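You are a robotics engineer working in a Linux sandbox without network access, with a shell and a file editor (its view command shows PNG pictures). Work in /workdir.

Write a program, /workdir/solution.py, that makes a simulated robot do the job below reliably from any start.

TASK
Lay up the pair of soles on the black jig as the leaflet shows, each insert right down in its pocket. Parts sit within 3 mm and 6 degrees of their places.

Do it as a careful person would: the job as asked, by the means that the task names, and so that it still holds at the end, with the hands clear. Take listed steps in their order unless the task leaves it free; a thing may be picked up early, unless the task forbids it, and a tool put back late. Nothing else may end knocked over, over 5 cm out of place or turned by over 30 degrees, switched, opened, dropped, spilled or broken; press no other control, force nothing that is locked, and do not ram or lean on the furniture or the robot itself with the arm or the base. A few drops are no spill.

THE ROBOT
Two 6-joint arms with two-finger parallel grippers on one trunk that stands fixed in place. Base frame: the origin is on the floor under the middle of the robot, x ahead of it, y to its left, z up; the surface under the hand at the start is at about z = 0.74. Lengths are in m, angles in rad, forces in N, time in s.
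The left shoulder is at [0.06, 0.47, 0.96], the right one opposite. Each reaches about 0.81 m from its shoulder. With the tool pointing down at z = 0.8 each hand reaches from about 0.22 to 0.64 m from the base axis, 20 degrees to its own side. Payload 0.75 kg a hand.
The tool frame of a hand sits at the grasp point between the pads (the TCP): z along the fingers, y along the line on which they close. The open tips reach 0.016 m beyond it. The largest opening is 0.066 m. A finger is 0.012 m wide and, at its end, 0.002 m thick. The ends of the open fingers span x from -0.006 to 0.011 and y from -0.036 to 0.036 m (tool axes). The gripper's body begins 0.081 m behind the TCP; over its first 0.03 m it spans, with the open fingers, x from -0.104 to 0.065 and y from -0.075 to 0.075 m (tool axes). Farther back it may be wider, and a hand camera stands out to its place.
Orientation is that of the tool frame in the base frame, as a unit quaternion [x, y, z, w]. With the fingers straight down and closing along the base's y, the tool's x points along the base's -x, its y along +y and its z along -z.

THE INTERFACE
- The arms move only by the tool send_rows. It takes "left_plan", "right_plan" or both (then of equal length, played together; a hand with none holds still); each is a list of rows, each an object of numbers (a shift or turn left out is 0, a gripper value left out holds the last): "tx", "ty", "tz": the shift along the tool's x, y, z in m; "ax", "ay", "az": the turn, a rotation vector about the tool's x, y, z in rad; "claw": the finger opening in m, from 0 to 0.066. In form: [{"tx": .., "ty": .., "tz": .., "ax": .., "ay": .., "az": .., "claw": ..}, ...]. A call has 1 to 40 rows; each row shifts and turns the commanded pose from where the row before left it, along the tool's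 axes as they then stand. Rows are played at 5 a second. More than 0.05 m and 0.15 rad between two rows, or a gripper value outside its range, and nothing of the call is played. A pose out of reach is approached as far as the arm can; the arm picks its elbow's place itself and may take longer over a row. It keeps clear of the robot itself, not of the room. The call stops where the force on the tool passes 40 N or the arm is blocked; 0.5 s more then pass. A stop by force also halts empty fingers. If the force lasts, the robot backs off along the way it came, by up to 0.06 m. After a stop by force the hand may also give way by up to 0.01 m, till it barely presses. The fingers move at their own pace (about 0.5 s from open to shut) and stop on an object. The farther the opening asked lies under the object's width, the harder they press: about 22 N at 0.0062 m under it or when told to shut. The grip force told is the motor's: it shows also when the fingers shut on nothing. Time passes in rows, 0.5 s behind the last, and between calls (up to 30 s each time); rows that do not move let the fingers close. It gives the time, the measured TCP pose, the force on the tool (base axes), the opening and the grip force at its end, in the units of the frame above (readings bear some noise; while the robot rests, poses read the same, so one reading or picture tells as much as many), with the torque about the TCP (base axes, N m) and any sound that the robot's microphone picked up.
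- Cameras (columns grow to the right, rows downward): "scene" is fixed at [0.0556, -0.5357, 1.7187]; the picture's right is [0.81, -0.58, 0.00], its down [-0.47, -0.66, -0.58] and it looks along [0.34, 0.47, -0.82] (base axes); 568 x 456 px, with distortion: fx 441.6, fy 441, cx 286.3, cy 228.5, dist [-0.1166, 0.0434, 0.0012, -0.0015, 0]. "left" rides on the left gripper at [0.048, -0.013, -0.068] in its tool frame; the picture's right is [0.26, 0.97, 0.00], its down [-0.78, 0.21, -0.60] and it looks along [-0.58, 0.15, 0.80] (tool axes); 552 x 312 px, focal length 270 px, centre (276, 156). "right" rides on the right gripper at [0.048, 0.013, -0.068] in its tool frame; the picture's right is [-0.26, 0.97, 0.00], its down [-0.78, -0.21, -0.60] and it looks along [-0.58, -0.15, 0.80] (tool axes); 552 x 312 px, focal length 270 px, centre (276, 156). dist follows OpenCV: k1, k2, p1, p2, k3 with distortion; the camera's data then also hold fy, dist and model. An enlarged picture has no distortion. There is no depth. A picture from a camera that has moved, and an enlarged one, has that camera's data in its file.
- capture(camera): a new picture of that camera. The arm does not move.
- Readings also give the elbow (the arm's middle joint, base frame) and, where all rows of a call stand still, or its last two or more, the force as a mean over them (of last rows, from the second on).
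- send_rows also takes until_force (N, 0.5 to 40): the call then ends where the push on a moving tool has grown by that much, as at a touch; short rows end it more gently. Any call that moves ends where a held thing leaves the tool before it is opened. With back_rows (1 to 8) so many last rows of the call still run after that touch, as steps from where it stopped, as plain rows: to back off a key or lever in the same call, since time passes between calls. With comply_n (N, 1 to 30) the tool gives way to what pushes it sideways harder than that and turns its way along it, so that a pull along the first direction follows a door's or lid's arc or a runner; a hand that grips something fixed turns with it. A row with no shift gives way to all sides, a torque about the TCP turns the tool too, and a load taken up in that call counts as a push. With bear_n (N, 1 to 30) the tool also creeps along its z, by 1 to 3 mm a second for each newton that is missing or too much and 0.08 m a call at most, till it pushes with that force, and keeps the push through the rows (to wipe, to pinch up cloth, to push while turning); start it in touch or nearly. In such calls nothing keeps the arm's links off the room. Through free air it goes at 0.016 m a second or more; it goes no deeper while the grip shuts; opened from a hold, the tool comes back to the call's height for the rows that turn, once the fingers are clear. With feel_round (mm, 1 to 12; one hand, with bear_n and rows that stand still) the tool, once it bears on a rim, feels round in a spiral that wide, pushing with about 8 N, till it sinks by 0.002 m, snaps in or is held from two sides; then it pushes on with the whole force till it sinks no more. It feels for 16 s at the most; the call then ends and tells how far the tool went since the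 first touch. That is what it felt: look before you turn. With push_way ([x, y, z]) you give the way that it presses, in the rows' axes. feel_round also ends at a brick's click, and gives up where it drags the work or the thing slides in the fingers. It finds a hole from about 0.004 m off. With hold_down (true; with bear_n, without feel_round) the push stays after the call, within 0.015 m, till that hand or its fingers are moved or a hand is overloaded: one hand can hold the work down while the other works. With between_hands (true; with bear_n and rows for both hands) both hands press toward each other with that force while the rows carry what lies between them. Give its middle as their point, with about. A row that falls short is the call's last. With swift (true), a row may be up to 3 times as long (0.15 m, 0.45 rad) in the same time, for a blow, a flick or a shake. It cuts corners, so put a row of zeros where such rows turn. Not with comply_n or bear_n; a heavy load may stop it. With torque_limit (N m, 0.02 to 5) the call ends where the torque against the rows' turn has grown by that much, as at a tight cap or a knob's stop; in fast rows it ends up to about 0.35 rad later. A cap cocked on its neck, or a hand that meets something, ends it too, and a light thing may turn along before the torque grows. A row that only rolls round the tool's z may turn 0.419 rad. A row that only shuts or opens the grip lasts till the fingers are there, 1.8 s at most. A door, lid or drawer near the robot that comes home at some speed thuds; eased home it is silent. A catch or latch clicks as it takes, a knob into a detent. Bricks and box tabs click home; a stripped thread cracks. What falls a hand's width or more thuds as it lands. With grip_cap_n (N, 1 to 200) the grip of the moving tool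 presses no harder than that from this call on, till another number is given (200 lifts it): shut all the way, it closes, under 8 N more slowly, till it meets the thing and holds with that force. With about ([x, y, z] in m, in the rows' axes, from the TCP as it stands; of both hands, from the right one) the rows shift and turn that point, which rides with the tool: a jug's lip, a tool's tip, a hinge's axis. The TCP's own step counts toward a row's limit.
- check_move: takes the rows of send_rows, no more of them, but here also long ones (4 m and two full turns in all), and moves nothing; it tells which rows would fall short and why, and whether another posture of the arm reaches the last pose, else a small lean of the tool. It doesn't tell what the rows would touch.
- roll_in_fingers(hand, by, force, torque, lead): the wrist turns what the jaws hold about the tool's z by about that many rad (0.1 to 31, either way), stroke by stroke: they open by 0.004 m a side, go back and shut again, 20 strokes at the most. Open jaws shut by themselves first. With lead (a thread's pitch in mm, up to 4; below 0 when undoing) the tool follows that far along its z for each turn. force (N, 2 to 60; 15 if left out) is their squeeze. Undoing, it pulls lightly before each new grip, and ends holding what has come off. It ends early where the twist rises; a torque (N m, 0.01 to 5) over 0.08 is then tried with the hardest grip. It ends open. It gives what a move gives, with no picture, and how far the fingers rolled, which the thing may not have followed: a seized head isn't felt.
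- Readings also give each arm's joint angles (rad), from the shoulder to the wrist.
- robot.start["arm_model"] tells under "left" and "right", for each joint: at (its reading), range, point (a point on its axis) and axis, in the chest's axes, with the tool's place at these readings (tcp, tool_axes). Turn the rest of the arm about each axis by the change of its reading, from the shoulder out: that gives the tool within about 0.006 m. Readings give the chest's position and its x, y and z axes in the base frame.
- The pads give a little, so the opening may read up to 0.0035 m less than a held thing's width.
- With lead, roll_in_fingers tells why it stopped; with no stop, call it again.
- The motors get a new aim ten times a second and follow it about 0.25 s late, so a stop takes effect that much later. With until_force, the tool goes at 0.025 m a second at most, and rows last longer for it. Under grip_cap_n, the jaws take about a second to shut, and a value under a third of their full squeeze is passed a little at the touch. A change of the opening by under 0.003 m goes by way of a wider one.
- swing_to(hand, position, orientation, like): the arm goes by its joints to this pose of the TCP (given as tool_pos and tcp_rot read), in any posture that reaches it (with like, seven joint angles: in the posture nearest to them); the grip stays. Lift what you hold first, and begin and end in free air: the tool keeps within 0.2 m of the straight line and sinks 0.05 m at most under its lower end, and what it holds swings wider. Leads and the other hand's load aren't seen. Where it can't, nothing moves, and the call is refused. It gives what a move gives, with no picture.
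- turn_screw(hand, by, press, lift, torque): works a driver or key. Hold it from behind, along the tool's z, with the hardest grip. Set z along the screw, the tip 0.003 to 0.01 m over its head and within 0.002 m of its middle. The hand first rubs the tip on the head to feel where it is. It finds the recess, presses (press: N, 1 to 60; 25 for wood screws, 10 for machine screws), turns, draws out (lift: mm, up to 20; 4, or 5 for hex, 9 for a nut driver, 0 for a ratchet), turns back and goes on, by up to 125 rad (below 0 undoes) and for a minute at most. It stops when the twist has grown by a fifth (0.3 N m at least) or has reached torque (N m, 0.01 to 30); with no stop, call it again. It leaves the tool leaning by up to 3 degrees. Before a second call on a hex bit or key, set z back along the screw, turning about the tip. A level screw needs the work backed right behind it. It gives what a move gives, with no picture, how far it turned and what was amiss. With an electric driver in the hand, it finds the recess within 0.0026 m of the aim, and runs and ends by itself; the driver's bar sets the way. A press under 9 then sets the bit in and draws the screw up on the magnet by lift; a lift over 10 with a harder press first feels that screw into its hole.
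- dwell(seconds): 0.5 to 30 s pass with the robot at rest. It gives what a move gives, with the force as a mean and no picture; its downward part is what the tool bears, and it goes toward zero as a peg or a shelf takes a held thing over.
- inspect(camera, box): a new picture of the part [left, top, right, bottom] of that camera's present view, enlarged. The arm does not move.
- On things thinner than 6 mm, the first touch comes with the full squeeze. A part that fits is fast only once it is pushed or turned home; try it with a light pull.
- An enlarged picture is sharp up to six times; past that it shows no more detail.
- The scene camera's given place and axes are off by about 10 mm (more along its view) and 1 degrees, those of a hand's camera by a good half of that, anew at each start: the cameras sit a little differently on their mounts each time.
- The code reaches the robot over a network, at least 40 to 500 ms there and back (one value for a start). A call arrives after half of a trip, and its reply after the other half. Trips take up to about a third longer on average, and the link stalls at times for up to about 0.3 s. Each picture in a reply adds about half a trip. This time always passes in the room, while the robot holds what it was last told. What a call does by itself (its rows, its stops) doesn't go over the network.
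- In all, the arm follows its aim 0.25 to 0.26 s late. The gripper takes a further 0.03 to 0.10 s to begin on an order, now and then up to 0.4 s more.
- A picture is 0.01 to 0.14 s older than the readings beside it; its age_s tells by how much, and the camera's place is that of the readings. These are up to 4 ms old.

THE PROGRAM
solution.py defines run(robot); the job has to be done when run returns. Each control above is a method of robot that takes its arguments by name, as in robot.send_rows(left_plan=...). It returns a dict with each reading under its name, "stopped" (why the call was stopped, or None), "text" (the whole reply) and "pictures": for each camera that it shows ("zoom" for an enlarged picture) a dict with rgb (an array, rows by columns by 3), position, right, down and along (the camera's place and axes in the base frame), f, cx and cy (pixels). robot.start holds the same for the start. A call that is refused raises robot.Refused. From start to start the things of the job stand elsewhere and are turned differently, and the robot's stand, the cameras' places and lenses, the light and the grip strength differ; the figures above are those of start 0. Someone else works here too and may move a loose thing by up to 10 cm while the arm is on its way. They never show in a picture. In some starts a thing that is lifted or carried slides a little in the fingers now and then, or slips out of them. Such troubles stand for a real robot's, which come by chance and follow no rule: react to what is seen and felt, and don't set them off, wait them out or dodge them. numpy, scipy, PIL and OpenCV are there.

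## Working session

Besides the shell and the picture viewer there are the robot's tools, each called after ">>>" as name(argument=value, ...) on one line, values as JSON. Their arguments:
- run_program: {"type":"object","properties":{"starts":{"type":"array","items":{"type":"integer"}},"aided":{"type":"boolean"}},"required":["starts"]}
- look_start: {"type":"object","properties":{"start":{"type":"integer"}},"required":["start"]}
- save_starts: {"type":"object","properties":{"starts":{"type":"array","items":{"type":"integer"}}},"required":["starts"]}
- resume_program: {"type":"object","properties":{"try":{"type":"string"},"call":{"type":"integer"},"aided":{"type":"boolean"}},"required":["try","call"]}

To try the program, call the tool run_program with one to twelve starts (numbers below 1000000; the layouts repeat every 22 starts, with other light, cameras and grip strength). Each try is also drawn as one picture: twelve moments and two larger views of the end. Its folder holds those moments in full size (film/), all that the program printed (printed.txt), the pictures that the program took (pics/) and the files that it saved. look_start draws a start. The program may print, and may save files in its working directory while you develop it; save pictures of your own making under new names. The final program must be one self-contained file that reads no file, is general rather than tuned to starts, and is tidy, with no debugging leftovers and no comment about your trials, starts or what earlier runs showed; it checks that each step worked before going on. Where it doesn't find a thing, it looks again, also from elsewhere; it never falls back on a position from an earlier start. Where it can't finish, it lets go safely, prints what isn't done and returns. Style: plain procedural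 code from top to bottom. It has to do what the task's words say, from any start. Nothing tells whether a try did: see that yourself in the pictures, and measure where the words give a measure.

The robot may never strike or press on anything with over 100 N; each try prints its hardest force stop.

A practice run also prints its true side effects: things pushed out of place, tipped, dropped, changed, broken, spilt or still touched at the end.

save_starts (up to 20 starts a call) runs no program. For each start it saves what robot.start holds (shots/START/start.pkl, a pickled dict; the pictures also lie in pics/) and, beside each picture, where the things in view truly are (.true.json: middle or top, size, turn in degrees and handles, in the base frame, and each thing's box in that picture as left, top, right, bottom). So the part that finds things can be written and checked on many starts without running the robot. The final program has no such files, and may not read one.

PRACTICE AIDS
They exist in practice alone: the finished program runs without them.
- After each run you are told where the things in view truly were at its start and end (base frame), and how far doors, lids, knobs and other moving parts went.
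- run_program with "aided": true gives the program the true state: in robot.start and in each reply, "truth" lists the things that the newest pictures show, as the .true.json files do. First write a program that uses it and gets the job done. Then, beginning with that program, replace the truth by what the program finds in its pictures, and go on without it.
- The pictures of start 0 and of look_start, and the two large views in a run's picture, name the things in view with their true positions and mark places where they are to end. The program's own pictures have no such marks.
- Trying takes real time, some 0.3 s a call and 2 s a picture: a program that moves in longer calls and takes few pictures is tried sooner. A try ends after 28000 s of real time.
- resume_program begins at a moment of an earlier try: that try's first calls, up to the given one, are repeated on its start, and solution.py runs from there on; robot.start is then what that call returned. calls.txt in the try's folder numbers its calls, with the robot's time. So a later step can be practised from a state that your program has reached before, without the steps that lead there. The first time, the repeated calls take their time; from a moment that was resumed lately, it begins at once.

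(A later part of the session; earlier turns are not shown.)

```bash
cd /workdir && ls && wc -l src/*.py && cat mk.sh && cat src/a_shapes.py src/b_arm.py
```

```text
__pycache__
cal2.py
cal4.py
dev
jigfit.py
kin.py
mk.sh
mont.py
off.py
old
pics
runs
shape.py
shots
solution.py
src
src_v1
src_v2
start0
t.py
t10.py
t11.py
t12.py
t13.py
t14.py
t15.py
t16.py
t17.py
t18.py
t2.py
t3.py
t4.py
t5.py
t6.py
t7.py
t8.py
t9.py
tmp
vis0.py
  208 src/a_shapes.py
  153 src/b_arm.py
  176 src/c_vision.py
  120 src/d_calib.py
   48 src/dev_log.py
  169 src/e_world.py
  270 src/f_plan.py
  358 src/g_handle.py
   87 src/h_run.py
   40 src/x1.py
   40 src/x2.py
   59 src/x3.py
   50 src/x4.py
    1 src/x5.py
   58 src/x6.py
   31 src/x7.py
    7 src/x8.py
 1875 total
#!/bin/bash
cd /workdir/src; cat $(ls [a-c]_*.py) dev_log.py $(ls [d-h]_*.py | grep -v dev_) "$@" > ../solution.py; python -m py_compile ../solution.py && wc -l ../solution.py
"""Lay up a pair of soles on the jig: outsoles, midsoles, cushions, shanks, pads.

The hand cameras find the jig and the parts by their edges. The jig's printed outlines
calibrate the arms. Poses are 4 x 4 matrices; lengths are in m, angles in rad.
"""
import itertools

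import cv2
import numpy as np
from scipy import interpolate, ndimage, optimize
from scipy.spatial.transform import Rotation

MM = 0.001
TABLE = 0.74
OPEN = 0.066
HANDS = ("left", "right")


# ---------------------------------------------------------------- poses

def pose(position=(0, 0, 0), turn=(0, 0, 0)):
    matrix = np.eye(4)
    matrix[:3, :3] = Rotation.from_rotvec(turn).as_matrix()
    matrix[:3, 3] = position
    return matrix


def spin(axis, angle):
    """Poses that turn about the x, y or z axis (0, 1, 2), for one angle or many."""
    matrix = np.tile(np.eye(4), np.shape(angle) + (1, 1))
    i, j = (axis + 1) % 3, (axis + 2) % 3
    matrix[..., i, i] = matrix[..., j, j] = np.cos(angle)
    matrix[..., j, i] = np.sin(angle)
    matrix[..., i, j] = -np.sin(angle)
    return matrix


def inverse(matrix):
    return np.linalg.inv(matrix)


def apply(matrix, points):
    return points @ np.swapaxes(matrix[..., :3, :3], -1, -2) + matrix[..., None, :3, 3]


def between(first, second):
    """Shift and turn that lead from one pose to another, in the axes of the first."""
    step = inverse(first) @ second
    turn = Rotation.from_matrix(step[..., :3, :3]).as_rotvec()
    return np.concatenate([step[..., :3, 3], turn], axis=-1)


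def raised(matrix, height):
    return pose((0, 0, height)) @ matrix


def yaw_of(matrix):
    return np.arctan2(matrix[1, 0], matrix[0, 0])


def flat(matrix, height):
    """The same place and heading, lying level at this height."""
    return pose((*matrix[:2, 3], height), (0, 0, yaw_of(matrix)))


def wrapped(angle):
    return (angle + np.pi) % (2 * np.pi) - np.pi


def length(vectors):
    return np.linalg.norm(vectors, axis=-1)


# ---------------------------------------------------------------- the shapes of the things
# Each thing has its origin in the middle of its underside. Soles point along x.

RIGHT_MIDSOLE = MM * np.array([
    (-110.8, -1.8), (-108.9, -12.2), (-103.4, -21.2), (-94.9, -27.6), (-84.8, -30.6),
    (-74.2, -31.1), (-63.5, -31.3), (-52.9, -31.6), (-42.3, -31.9), (-31.7, -32.3),
    (-21.1, -33.0), (-10.5, -34.2), (0.0, -35.4), (10.6, -36.5), (21.2, -37.1), (31.8, -37.7),
    (42.5, -38.0), (53.1, -37.5), (63.4, -35.2), (73.4, -31.5), (83.0, -26.9), (91.9, -21.2),
    (100.0, -14.2), (106.4, -5.8), (109.9, 4.2), (107.4, 14.4), (100.1, 22.1), (91.0, 27.5),
    (81.1, 31.3), (70.8, 34.0), (60.3, 35.7), (49.7, 36.4), (39.2, 35.7), (29.1, 32.2),
    (19.3, 28.2), (9.2, 24.9), (-1.0, 21.8), (-11.2, 18.9), (-21.6, 17.0), (-32.3, 16.8),
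    (-42.8, 18.4), (-53.0, 21.1), (-63.3, 23.9), (-73.7, 26.0), (-84.3, 26.3), (-94.6, 23.7),
    (-103.1, 17.5), (-108.8, 8.6)])
RIM_PROFILE = MM * np.array([
    (-115, -70, -50, -30, -10, 20, 50, 80, 100, 115),
    (16.6, 16.3, 15.5, 13.7, 12.3, 11.1, 10.6, 10.9, 12.3, 15.2)])
RIGHT_PINS = MM * np.array([
    (111, -12), (111, 21), (53.5, -47.5), (53.5, 45),
    (-88, -40.5), (-88, 34.5), (-115.5, -22.5), (-115.5, 17)])
JIG_SIZE = MM * np.array((269.6, 249.8, 12))
NEST_SPACING, PIN_HEIGHT, OUTSOLE_FLOOR = 120 * MM, 10 * MM, 3.9 * MM
FEET = {"right": 1, "left": -1}
# Length, width, corner radius and height of each insert; its pocket's middle and floor.
INSERTS = {"cushion": MM * np.array((34, 34, 17, 12)),
           "shank": MM * np.array((60, 16, 6.3, 6)),
           "pad": MM * np.array((36, 46, 12.3, 9))}
POCKETS = {"cushion": MM * np.array((-80.2, -2.4, 11)),
           "shank": MM * np.array((-18.5, -8.1, 13.5)),
           "pad": MM * np.array((50.1, -0.9, 7.5))}
# Weights on red, green and blue that come out higher on a thing than next to it.
BRIGHT, DARK = (0.3, 0.2, 0.5), (-0.4, -0.4, -0.2)
BLUE, GREEN, ORANGE = (-0.5, 0, 0.5), (-0.5, 0.7, -0.2), (0.5, 0, -0.5)


def normals(outline):
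    along = np.roll(outline, -1, axis=0) - np.roll(outline, 1, axis=0)
    return along[:, ::-1] * (1, -1) / length(along)[:, None]


def sole_outline(foot, margin):
    """The outline of a midsole, counterclockwise and grown by a margin."""
    points = np.vstack([RIGHT_MIDSOLE, RIGHT_MIDSOLE[:1]]) * (1, FEET[foot])
    curve = interpolate.CubicSpline(np.linspace(0, 1, len(points)), points, bc_type="periodic")
    outline = curve(np.arange(120) / 120)[::FEET[foot]]
    return outline + margin * normals(outline)


def rounded_outline(long, wide, radius, margin=0, count=48):
    angle = np.linspace(0, 2 * np.pi, 400) + 1e-6
    way = np.c_[np.cos(angle), np.sin(angle)]
    points = np.sign(way) * (long / 2 - radius, wide / 2 - radius) + (radius + margin) * way
    run = np.r_[0, np.cumsum(length(np.diff(points, axis=0)))]
    return interpolate.interp1d(run, points, axis=0)(np.arange(count) * run[-1] / count)


def midsole_top(x):
    return 17.6 * MM - 0.0481 * x


def rim_top(x):
    return np.interp(x, *RIM_PROFILE)


def ring(outline, top, colour, bottom=None, hole=False, line=False):
    """Edge points. With a bottom it is a wall's silhouette, with line a printed line."""
    ones = np.ones(len(outline))
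    return {"top": np.c_[outline, top * ones],
            "bottom": np.c_[outline, (top if bottom is None else bottom) * ones],
            "along": np.cross((0, 0, -1 if hole else 1), np.c_[normals(outline), 0 * ones]),
            "colour": np.outer(ones, colour), "line": line * ones > 0}


def shape(outline, height, rings, turns=1, blur=1.2):
    """A thing that looks the same in so many headings, with edges true to so many pixels."""
    edges = {key: np.concatenate([each[key] for each in rings]) for key in rings[0]}
    return dict(edges, outline=outline, height=height * np.ones(len(outline)), turns=turns,
                blur=blur)


def outsole_shape(foot):
    outer, inner = sole_outline(foot, 3.6 * MM), sole_outline(foot, 0.45 * MM)
    top = rim_top(outer[:, 0])
    return shape(outer, top + 1.5 * MM, [ring(outer, top + 0.4 * MM, BLUE),
                                         ring(inner, top - 0.4 * MM, BLUE, hole=True)])


def pocket_rim(kind, foot, colour, hole):
    rim = rounded_outline(*INSERTS[kind][:3], margin=0.47 * MM)
    rim = rim + POCKETS[kind][:2] * (1, FEET[foot])
    return ring(rim, midsole_top(rim[:, 0]), colour, hole=hole)


def midsole_shape(foot, pockets=tuple(POCKETS)):
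    outline = sole_outline(foot, 0)
    top = midsole_top(outline[:, 0])
    rims = [pocket_rim(kind, foot, BRIGHT, hole=True) for kind in pockets]
    return shape(outline, top, [ring(outline, top - 0.8 * MM, BRIGHT)] + rims)


def insert_shape(kind, colour, bevel=False):
    """An insert by the outer edge of the bevel round its top, or by the inner one."""
    *size, height = INSERTS[kind]
    margin, below = (-1 * MM, 0) if bevel else (-0.2 * MM, 1 * MM)
    edge = ring(rounded_outline(*size, margin=margin), height - below, colour)
    return shape(rounded_outline(*size), height, [edge], 24 if kind == "cushion" else 2, blur=1.8)


def jig_shape():
    board = rounded_outline(*JIG_SIZE[:2], 4 * MM, count=80) - (0.4 * MM, 0)
    rings = [ring(sole_outline(foot, 2.4 * MM) - (0, side * NEST_SPACING / 2), JIG_SIZE[2],
                  BRIGHT, line=True) for foot, side in FEET.items()]
    rings.append(ring(board, JIG_SIZE[2] - 1.7 * MM, DARK, bottom=1.7 * MM))
    return shape(board, JIG_SIZE[2], rings)


def fingertips_shape():
    """Three edges of each open fingertip, in the tool frame."""
    ends = MM * np.array([((8.82, 3.59, 12.86), (11.98, 9.3, -1.58)),
                          ((1, 0, 15.75), (7, 0, 15.75)),
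                          ((-9.51, 2.21, -7.35), (-2.63, 0.33, 12.29))]) + (0, OPEN / 2, 0)
    ends = np.concatenate([ends[:, ::-1], ends * (1, -1, 1)])
    points = np.concatenate([np.linspace(*pair, 8) for pair in ends])
    return {"top": points, "bottom": points, "along": np.repeat(np.diff(ends, axis=1)[:, 0], 8, 0),
            "colour": np.tile(DARK, (48, 1)), "line": np.zeros(48, bool), "blur": 1.2}


SHAPES = {"jig": jig_shape(),
          "left outsole": outsole_shape("left"), "right outsole": outsole_shape("right"),
          "left midsole": midsole_shape("left"), "right midsole": midsole_shape("right"),
          "cushion": insert_shape("cushion", GREEN),
          "shank": insert_shape("shank", DARK),
          "pad": insert_shape("pad", ORANGE)}
SHANK_ON_DARK = insert_shape("shank", BRIGHT, bevel=True)


# ---------------------------------------------------------------- the arms
# Joints: waist, shoulder, elbow, forearm roll, wrist pitch, wrist roll; all are zero with
# the arm stretched out ahead. "joints" are the angles as the robot reads them.

UPPER_ARM, FOREARM, WRIST = 0.3059, 0.3, 0.1997
LOWEST = np.array((-2.2, -2.6, 0.42, -2.4, 0.22, -3.02))
HIGHEST = np.array((2.2, -0.18, 2.6, 2.4, 2.12, 3.02))
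WRIST_TO_TOOL = pose((WRIST, 0, 0)) @ spin(1, np.pi / 2)
# An arm's errors: joint offsets, sag under gravity, joint gains, and shifts and turns of the
# camera on the hand and of the arm against the bench.
OFFSET, SAG, GAIN, MOUNT, STAND = (slice(i, i + 6) for i in range(0, 30, 6))
ERROR_SPREAD = np.repeat((0.04, 0.002, 0.008, 0.006, 0.008, 0.012, 0.012, 1e-4),
                         (6, 6, 6, 3, 3, 3, 2, 1))
BENCH_MIDDLE = pose((0.5, 0, TABLE))

arms = {}
world = {}


def links(hand, joints):
    """The frames of the six joints and of the tool."""
    frame, frames = pose(arms[hand]["shoulder"]), []
    for i, (axis, reach) in enumerate(zip((2, 1, 1, 0, 1, 0), (0, 0, UPPER_ARM, 0, FOREARM, 0))):
        frame = frame @ pose((reach, 0, 0)) @ spin(axis, joints[..., i])
        frames.append(frame)
    return frames + [frame @ WRIST_TO_TOOL]


def joint_angles(hand, tool, least_bend=0):
    """Inverse kinematics. Out of reach, the elbow comes out at its least bend."""
    wrist = tool[..., :3, 3] - WRIST * tool[..., :3, 2] - arms[hand]["shoulder"]
    waist = np.arctan2(wrist[..., 1], wrist[..., 0])
    cosine = (length(wrist) ** 2 - UPPER_ARM ** 2 - FOREARM ** 2) / (2 * UPPER_ARM * FOREARM)
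    elbow = np.arccos(np.clip(cosine, -1, np.cos(least_bend)))
    shoulder = -np.arctan2(wrist[..., 2], length(wrist[..., :2])) - np.arctan2(
        FOREARM * np.sin(elbow), UPPER_ARM + FOREARM * np.cos(elbow))
    rest = spin(1, -shoulder - elbow) @ spin(2, -waist) @ tool @ inverse(WRIST_TO_TOOL)
    return np.stack([waist, shoulder, elbow, np.arctan2(rest[..., 1, 0], -rest[..., 2, 0]),
                     np.arccos(np.clip(rest[..., 0, 0], -1, 1)),
                     np.arctan2(rest[..., 0, 1], rest[..., 0, 2])], axis=-1)


def joint_errors(hand, joints, errors):
    """How far the joints truly stand from their readings."""
    frames = links(hand, joints)
    weights = ((1, 8, (0.21, 0, 0, 1)), (3, 7, (0.19, 0, 0, 1)), (6, 9, (-0.015, 0, -0.1, 1)))
    torque = np.zeros(np.shape(joints))
    for i, axis in enumerate((2, 1, 1, 0, 1, 0)):
        for link, weight, middle in weights:
            if link >= i:
                lever = (frames[link] @ middle - frames[i][..., 3])[..., :3]
                torque[..., i] += np.sum(
                    frames[i][..., :3, axis] * np.cross(lever, (0, 0, -weight)), axis=-1)
    usual = (-1.6 * arms[hand]["shoulder"][1], -0.7, 0.9, 0, 1.1, 0)
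    return errors[OFFSET] + errors[SAG] * torque + errors[GAIN] * (joints - usual)


def stand(errors):
    return BENCH_MIDDLE @ pose(errors[STAND][:3], errors[STAND][3:]) @ inverse(BENCH_MIDDLE)


def hand_pose(hand, joints, errors):
    return stand(errors) @ links(hand, joints + joint_errors(hand, joints, errors))[-1]


def tool_pose(hand, joints=None):
    """Where the tool truly is."""
    arm = arms[hand]
    return hand_pose(hand, arm["joints"] if joints is None else joints, arm["errors"]) @ arm["tips"]


def camera_pose(hand, joints, errors):
    mount = arms[hand]["mount"] @ pose(errors[MOUNT][:3], errors[MOUNT][3:])
    return hand_pose(hand, joints, errors) @ mount


def joints_for(hand, tool, exact=True):
    """The readings at which the tool truly has this pose."""
    errors = arms[hand]["errors"]
    true = joint_angles(hand, inverse(stand(errors)) @ tool @ inverse(arms[hand]["tips"]), 0.25)
    joints = true - errors[OFFSET]
    for _ in range(2 * exact):
        joints = true - joint_errors(hand, joints, errors)
    return wrapped(joints)


def allowed(joints, margin=0):
    return np.all((joints > LOWEST + margin) & (joints < HIGHEST - margin), axis=-1)


def pointing(heading, lean, camera_ahead):
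    """Fingers that point down and lean toward a heading, closing across it."""
    return spin(2, heading) @ spin(1, np.pi - lean) @ spin(2, np.pi * camera_ahead)


def frame_of(axes, position):
    matrix = pose(position)
    matrix[:3, :3] = Rotation.from_matrix(np.transpose(axes)).as_matrix()
    return matrix


def given_camera(shot):
    return frame_of([shot["right"], shot["down"], shot["along"]], shot["position"])


def set_up_arms(robot):
    world["robot"] = robot
    chest = np.round(robot.start["chest position"], 3)
    for hand in HANDS:
        model = robot.start["arm_model"][hand]
        tool = frame_of(model["tool_axes"], chest + model["tcp"])
        arms[hand] = {"shoulder": chest + model["point"][1], "errors": np.zeros(30),
                      "mount": inverse(tool) @ given_camera(robot.start["pictures"][hand]),
                      "width": robot.start[hand + "_width"], "load": None, "tips": np.eye(4)}
        arms[hand]["joints"] = arms[hand]["aim"] = joint_angles(hand, tool)


def send(hand, rows, **options):
    """Play rows and note where the hand has got to. Tells whether they all ran."""
    arm = arms[hand]
    reply = world["robot"].send_rows(**{hand + "_plan": rows}, **options)
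    tool = pose(reply[hand + "_tool_pos"], Rotation.from_quat(reply[hand + "_tcp_rot"]).as_rotvec())
    arm["joints"], arm["width"] = joint_angles(hand, tool), reply[hand + "_width"]
    ran = not reply["stopped"] and "short" not in reply["text"]
    if not ran:
        arm["aim"] = arm["joints"]
    return ran


def move(hand, legs, rest=4, claw=None, **options):
    """Follow legs of (joint waypoints, share of full speed), then rest for some rows."""
    arm = arms[hand]
    aims = [arm["aim"]]
    for waypoints, pace in legs:
        path = np.concatenate([np.linspace(a, b, 12)
                               for a, b in zip([aims[-1], *waypoints], waypoints)])
        tools = links(hand, path)[-1]
        steps = between(tools[:-1], tools[1:])
        rows = np.max([length(steps[:, :3]) / 0.044, length(steps[:, 3:]) / 0.135,
                       np.abs(np.diff(path, axis=0)).max(axis=1) / 0.2], axis=0)
        run = np.r_[0, np.cumsum(rows / pace + 1e-9)]
        stops = np.linspace(0, run[-1], int(np.ceil(run[-1])) + 1)[1:]
        aims.extend(interpolate.interp1d(run, path, axis=0)(stops))
    aims.extend([aims[-1]] * rest)
    tools = links(hand, np.array(aims))[-1]
    rows = [dict(zip(("tx", "ty", "tz", "ax", "ay", "az"), step.tolist()))
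            for step in between(tools[:-1], tools[1:])]
    if claw is not None:
        rows[0]["claw"] = float(claw)
    arm["aim"] = aims[-1]
    return all(send(hand, rows[i:i + 40], **options) for i in range(0, len(rows), 40))
```

```bash
cd /workdir && cat src/c_vision.py src/d_calib.py
```

```text
# ---------------------------------------------------------------- seeing

# Cross sections of a finger: tool z, least and greatest x, inner and outer y from the pad.
FINGER = MM * np.array([(15.5, -1.5, 9, 0, 2), (-42, -15.5, 25, 3.5, 17),
                        (-50, -17, 31.5, 8, 24), (-66, -20, 31.5, 8, 26)])
# How far a thing may be from where it is expected: shifts and turns in its own axes, and how
# much wider it may look.
FIXED = 1e-5
LYING = np.array((0.02, 0.02, 0.001, 0.005, 0.005, 0.3, FIXED))
ANYHOW = np.array((0.03, 0.03, 0.03, 0.15, 0.15, 0.3, FIXED))


def finger_corners(width):
    """Corners by finger and cross section, in the tool frame."""
    return np.array([[[(x, side * (width / 2 + y), z) for x in (x0, x1) for y in (y0, y1)]
                      for z, x0, x1, y0, y1 in FINGER] for side in (-1, 1)])


def photo(hand):
    arm = arms[hand]
    shot = world["robot"].capture(camera=hand)["pictures"][hand]
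    arm["joints"] = joint_angles(hand, given_camera(shot) @ inverse(arm["mount"]))
    return {"hand": hand, "joints": arm["joints"], "width": arm["width"], "rgb": shot["rgb"],
            "focus": shot["f"], "middle": np.array((shot["cx"], shot["cy"])) - 0.5}


def camera_of(picture):
    errors = arms[picture["hand"]]["errors"]
    if picture.get("errors") is not errors:
        picture.update(errors=errors, camera=camera_pose(picture["hand"], picture["joints"], errors))
    return picture["camera"]


def project(picture, points):
    """Pixels of points that are given in the camera's frame."""
    depth = np.maximum(points[..., 2:], 1e-3)
    return points[..., :2] / depth * picture["focus"] + picture["middle"]


def sample(image, pixels):
    pixels = np.clip(pixels, -9, 9999).astype(np.float32)
    return cv2.remap(image.astype(np.float32), pixels, None, cv2.INTER_LINEAR)


def clear_view(picture):
    """Mask of what neither the fingers nor what they hold hide."""
    hidden = np.zeros(picture["rgb"].shape[:2], np.uint8)
    to_camera = inverse(camera_of(picture))
    tool = to_camera @ tool_pose(picture["hand"], picture["joints"])
    for finger in () if picture["width"] is None else apply(tool, finger_corners(picture["width"])):
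        for first, second in zip(finger, finger[1:]):
            corners = np.vstack([first, second])
            points = np.linspace(corners[:, None], corners[None], 12).reshape(-1, 3)
            points = points[points[:, 2] > 4 * MM]
            if len(points):
                cv2.fillConvexPoly(hidden, cv2.convexHull(np.int32(project(picture, points))), 1)
    for thing, place in picture.get("covers", ()):
        for share in (0, 0.5, 1):
            points = np.c_[thing["outline"], share * thing["height"]]
            pixels = project(picture, apply(to_camera @ place, points))
            cv2.fillPoly(hidden, [np.int32(pixels)], 1)
    hidden[[0, -1]] = hidden[:, [0, -1]] = 1
    return 1 - cv2.dilate(hidden, cv2.getStructuringElement(cv2.MORPH_ELLIPSE, (9, 9)))


def match_edges(thing, in_camera, picture, mask, reach):
    """Look for each edge point within some pixels across the edge.

    Returns the points, their pixels as found, the ways across, and which of them are in
    view and which were found."""
    top, bottom = (project(picture, apply(in_camera, thing[key])) for key in ("top", "bottom"))
    ahead = thing["top"] + 1e-4 * thing["along"]
    across = (project(picture, apply(in_camera, ahead)) - top)[:, ::-1] * (-1, 1)
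    across /= length(across)[:, None] + 1e-12
    lower = np.sum((bottom - top) * across, axis=1, keepdims=True) > 0
    points, pixels = np.where(lower, thing["bottom"], thing["top"]), np.where(lower, bottom, top)

    offsets = np.arange(-reach - 4, reach + 4.1, 0.5)
    strip = pixels[:, None] + offsets[:, None] * across[:, None]
    profile = np.einsum("ijk,ik->ij", sample(picture["rgb"], strip), thing["colour"])
    step = -2 * ndimage.gaussian_filter1d(profile, 1.5, order=1)
    crest = -8 * ndimage.gaussian_filter1d(profile, 2.5, order=2)
    free = sample(mask, strip)[:, 7:-7] > 0.5
    strength, offsets = np.where(thing["line"][:, None], crest, step)[:, 7:-7], offsets[7:-7]
    before, here, after = strength[:, :-2], strength[:, 1:-1], strength[:, 2:]
    peaks = (here >= before) & (here > after) & free[:, 1:-1] & (here > 2.5)
    liking = peaks * here * (1 - 0.6 * (offsets[1:-1] / reach) ** 2)
    best = np.arange(len(points)), liking.argmax(axis=1)
    bend = np.minimum(before[best] - 2 * here[best] + after[best], -1e-6)
    shift = offsets[1:-1][best[1]] + 0.25 * np.clip((before[best] - after[best]) / bend, -1, 1)
    in_view = free[:, len(offsets) // 2] & (apply(in_camera, points)[:, 2] > 0.02)
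    return points, pixels + shift[:, None] * across, across, in_view, in_view & peaks[best]


def track(thing, expected, spread, pictures, reaches=(10, 6, 4, 2.5, 2)):
    """Fit a thing's pose to its edges in pictures, and how much wider it looks than it is.

    Returns the pose, the share of its edges in view that fit, how much of the thing was
    in view (1 for all of it in one picture), and the matches of the last picture."""
    place, wider, blur = expected, 0, thing["blur"]
    views = [(each, inverse(camera_of(each)), clear_view(each)) for each in pictures]
    for reach in np.maximum(reaches, np.round(3.3 * blur) / 2):
        found = [match_edges(thing, to_camera @ place, picture, mask, reach)
                 for picture, to_camera, mask in views]
        for _ in range(3):
            slopes = [np.diag(1 / spread)]
            misses, fitting = [np.r_[between(expected, place), wider] / spread], 0
            for (picture, to_camera, _), (points, pixels, across, _, good) in zip(views, found):
                points, pixels, across = points[good], pixels[good], across[good]
                seen = apply(to_camera @ place, points)
                scale = picture["focus"] / seen[:, 2]
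                miss = np.sum((project(picture, seen) - pixels) * across, axis=1) + wider * scale
                way = np.c_[across, -np.sum(across * seen[:, :2], axis=1) / seen[:, 2]]
                way = way * scale[:, None] @ (to_camera @ place)[:3, :3]
                weight = 1 / np.hypot(1, 4 * miss / reach) / blur
                slopes.append(np.c_[way, np.cross(points, way), scale] * weight[:, None])
                misses.append(miss * weight)
                close = np.abs(miss) < blur
                fitting += close.sum()
            step = -np.linalg.lstsq(np.vstack(slopes), np.concatenate(misses), rcond=None)[0]
            place, wider = place @ pose(step[:3], step[3:6]), wider + step[6]
    in_view = sum(each[3].sum() for each in found)
    return {"pose": place, "fit": fitting / max(in_view, 1), "seen": in_view / len(thing["top"]), "wider": wider,
            "matches": (points[close], pixels[close], across[close])}


def top_view(picture, box, height, cell):
    """The picture laid on a level plane (rows along x), and where it shows that plane."""
    x, y = np.meshgrid(np.arange(box[0], box[1], cell), np.arange(box[2], box[3], cell),
                       indexing="ij")
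    points = apply(inverse(camera_of(picture)), np.dstack([x, y, np.full_like(x, height)]))
    pixels = project(picture, points)
    steep = length(points) < 1.9 * (camera_of(picture)[2, 3] - height)
    return sample(picture["rgb"], pixels), steep & (sample(clear_view(picture), pixels) > 0.9)


def candidates(thing, pictures, box, base, cell, count):
    """The likeliest level poses of a thing in a box (x from, x to, y from, y to)."""
    colours, which = np.unique(np.c_[thing["colour"], thing["line"]], axis=0, return_inverse=True)
    which, angles = which.ravel(), np.arange(16) * np.pi / 8
    margin = int(length(thing["top"][:, :2]).max() / cell) + 2
    wide = np.add(box, margin * cell * np.array((-1, 1, -1, 1)))
    votes, voters = 0, 0
    for picture in pictures:
        image, valid = top_view(picture, wide, base + thing["top"][:, 2].mean(), cell / 2)
        image, valid = cv2.pyrDown(image), cv2.erode(np.uint8(valid), np.ones((5, 5)))[::2, ::2]
        layers = []
        for *colour, line in colours:
            value = image @ np.float32(colour)
            down, right = np.gradient(value)
            crest = cv2.morphologyEx(value, cv2.MORPH_TOPHAT, np.ones((3, 3)))
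            for angle in angles:
                step = -down * np.cos(angle) - right * np.sin(angle)
                sharp = np.maximum(step, 0) ** 3 / (down ** 2 + right ** 2 + 1e-3)
                vote = cv2.dilate(np.float32(crest if line else sharp), np.ones((2, 2)))
                layers.append(vote / (vote + 6) * valid)
        votes, voters = votes + np.array(layers), voters + np.float32(valid)
    votes = np.where(voters > 0, votes / np.maximum(voters, 1), np.float32(0.2))

    rows, columns = np.subtract(voters.shape, 2 * margin)
    best, best_yaw = np.zeros((rows, columns), np.float32), np.zeros((rows, columns))
    picked = np.arange(0, len(which), max(1, len(which) // 48))
    for yaw in np.arange(0, 2 * np.pi / thing["turns"], max(2 / margin, 0.07)):
        points = np.int32(np.round(apply(spin(2, yaw), thing["top"][picked]) / cell)) + margin
        out = apply(spin(2, yaw - np.pi / 2), thing["along"][picked])
        layer = 16 * which[picked] + np.int32(
            np.round(np.arctan2(out[:, 1], out[:, 0]) * 8 / np.pi)) % 16
        score = sum(votes[k, i:i + rows, j:j + columns] for k, (i, j, _) in zip(layer, points))
        best, best_yaw = np.maximum(best, score), np.where(score > best, yaw, best_yaw)
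    peaks = np.argwhere(best == ndimage.maximum_filter(best, 7))
    peaks = peaks[np.argsort(-best[tuple(peaks.T)])[:count]]
    return [(best[i, j] / len(picked),
             pose((box[0] + i * cell, box[2] + j * cell, base), (0, 0, best_yaw[i, j])))
            for i, j in peaks]


# ---------------------------------------------------------------- calibrating on the jig

BENCH = (0.18, 0.8, -0.7, 0.64)


def fit_calibration(sightings):
    """Fit both arms' errors and the jig's pose to the jig's edges as they were seen."""
    def unpack(values):
        jig = pose((*values[60:62], TABLE), (0, 0, values[62]))
        return dict(zip(HANDS, values[:60].reshape(2, 30))), jig

    def misses(values):
        errors, jig = unpack(values)
        result = [values[:60] / np.tile(ERROR_SPREAD, 2)]
        for hand in HANDS:
            mine = [each for each in sightings if each[0]["hand"] == hand]
            joints = np.reshape([picture["joints"] for picture, _ in mine], (-1, 6))
            views = inverse(camera_pose(hand, joints, errors[hand])) @ jig
            for view, (picture, (points, pixels, across)) in zip(views, mine):
                miss = np.sum((project(picture, apply(view, points)) - pixels) * across, axis=1)
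                result.append(miss * np.sqrt(40 / len(miss)) / 0.5)
        return np.concatenate(result)

    start = np.r_[arms["left"]["errors"], arms["right"]["errors"],
                  world["jig"][:2, 3], yaw_of(world["jig"])]
    fit = optimize.least_squares(misses, start, method="lm", x_scale=0.01, ftol=1e-4)
    errors, world["jig"] = unpack(fit.x)
    for hand in HANDS:
        arms[hand]["errors"] = errors[hand]
    return 0.5 * np.sqrt(np.sum(fit.fun[60:] ** 2) / (40 * len(sightings)))


def sight_jig(picture, search):
    """The jig's edges in one picture, or None."""
    jig = SHAPES["jig"]
    guesses = [world["jig"]] if "jig" in world else []
    if search:
        guesses += [guess for _, guess in candidates(jig, [picture], BENCH, TABLE, 0.004, 2)]
    fits = [track(jig, guess @ spin(2, turn * np.pi), ANYHOW, [picture], (20, 14, 10, 6, 4, 2))
            for guess in guesses for turn in range(1 + search)]
    best = max(fits, key=lambda fit: fit["fit"] * (fit["seen"] > 0.3))
    return best if best["fit"] > 0.7 and best["seen"] > 0.3 else None


def sight_fingertips(hand, pictures):
    """Measure where the open fingertips lie before the camera."""
    ground = np.percentile([picture["rgb"] for picture in pictures], 75, axis=0)
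    picture = dict(pictures[0], rgb=60 * np.log(ground + 60), width=None)
    expected = tool_pose(hand, picture["joints"])
    fit = track(fingertips_shape(), expected, np.repeat((0.003, 0.003, FIXED), (3, 3, 1)),
                [picture], (14, 10, 6, 4, 2))
    note("fingertips", hand, fit["fit"], between(expected, fit["pose"]) * 1000)
    if fit["fit"] > 0.7:
        arms[hand]["tips"] = arms[hand]["tips"] @ inverse(expected) @ fit["pose"]


def viewpoint(hand, target, distance, turn):
    """The tool poses from which the upper half of the picture shows a target."""
    sight = distance * np.array([(0, -0.2, 0.98)])
    tool = np.array(turn)
    tool[..., :3, 3] = target - apply(turn @ arms[hand]["mount"], sight)[..., 0, :]
    return tool


def jig_viewpoints(hand, count):
    """Postures that look at the jig and differ from one another as much as possible."""
    turns = np.array([pointing(heading, lean, ahead) for heading in np.arange(12) * np.pi / 6
                      for lean in (0.1, 0.35, 0.6) for ahead in (0, 1)])
    tools = np.concatenate([viewpoint(hand, apply(world["jig"], np.array([(x, y, 0)]))[0], far, turns)
                            for x in (-0.03, 0.03) for y in (-0.03, 0.03) for far in (0.17, 0.27)])
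    joints = joints_for(hand, tools)
    downward = (tools @ arms[hand]["mount"])[:, 2, 2] < -0.72
    joints = joints[allowed(joints, 0.12) & downward & (tools[:, 2, 3] > TABLE + 0.085)]
    chosen = [arms[hand]["joints"]]
    for _ in range(count):
        apart = length((joints[:, None] - chosen) * (4, 3, 2, 2, 2, 0.7)).min(axis=1)
        chosen.append(joints[apart.argmax()])
    return sorted(chosen[1:], key=lambda each: each[5] * np.sign(-chosen[0][5]))


def park(hand):
    spot = arms[hand]["shoulder"] * (1, 0.8, 1) + (0.28, 0, 0.03)
    return travel(hand, pose(spot) @ pointing(0, 0.2, 1), claw=OPEN)


def survey(hand, shift=0.0):
    """Pictures of this hand's half of the bench from above."""
    side, pictures = np.sign(arms[hand]["shoulder"][1]), []
    for x, y, heading, lean in ((0.5, 0.45, 1.75, 0.45), (0.33, 0.36, 0.15, 0.4),
                                (0.48, 0.35, 0.15, 0.4), (0.63, 0.35, 0.15, 0.5),
                                (0.64, 0.15, -0.1, 0.6), (0.48, 0.13, 0, 0.4), (0.34, 0.06, 0, 0.4)):
        target = (x + shift, side * (y - shift) - 0.03, TABLE)
        if travel(hand, viewpoint(hand, target, 0.33, pointing(side * heading, lean, 1)), OPEN):
            pictures.append(photo(hand))
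    return pictures


def calibrate(hand, overview, sightings):
    """Look at the jig from many postures and fit the arm's errors. Returns the pictures."""
    close_ups = []
    for picture in overview[:-3:-1] + overview[2:3]:
        fit = sight_jig(picture, not any(each["hand"] == hand for each, _ in sightings))
        if fit:
            world.setdefault("jig", flat(fit["pose"], TABLE))
            sightings.append((picture, fit["matches"]))
            fit_calibration(sightings)
    if "jig" not in world:
        return close_ups
    for joints in jig_viewpoints(hand, 9):
        travel(hand, tool_pose(hand, joints))
        picture = photo(hand)
        fit = sight_jig(picture, False) or sight_jig(picture, True)
        if fit:
            close_ups.append(picture)
            sightings.append((picture, fit["matches"]))
            rms = fit_calibration(sightings)
    note("calibrated", hand, len(close_ups), rms)
    return close_ups
```

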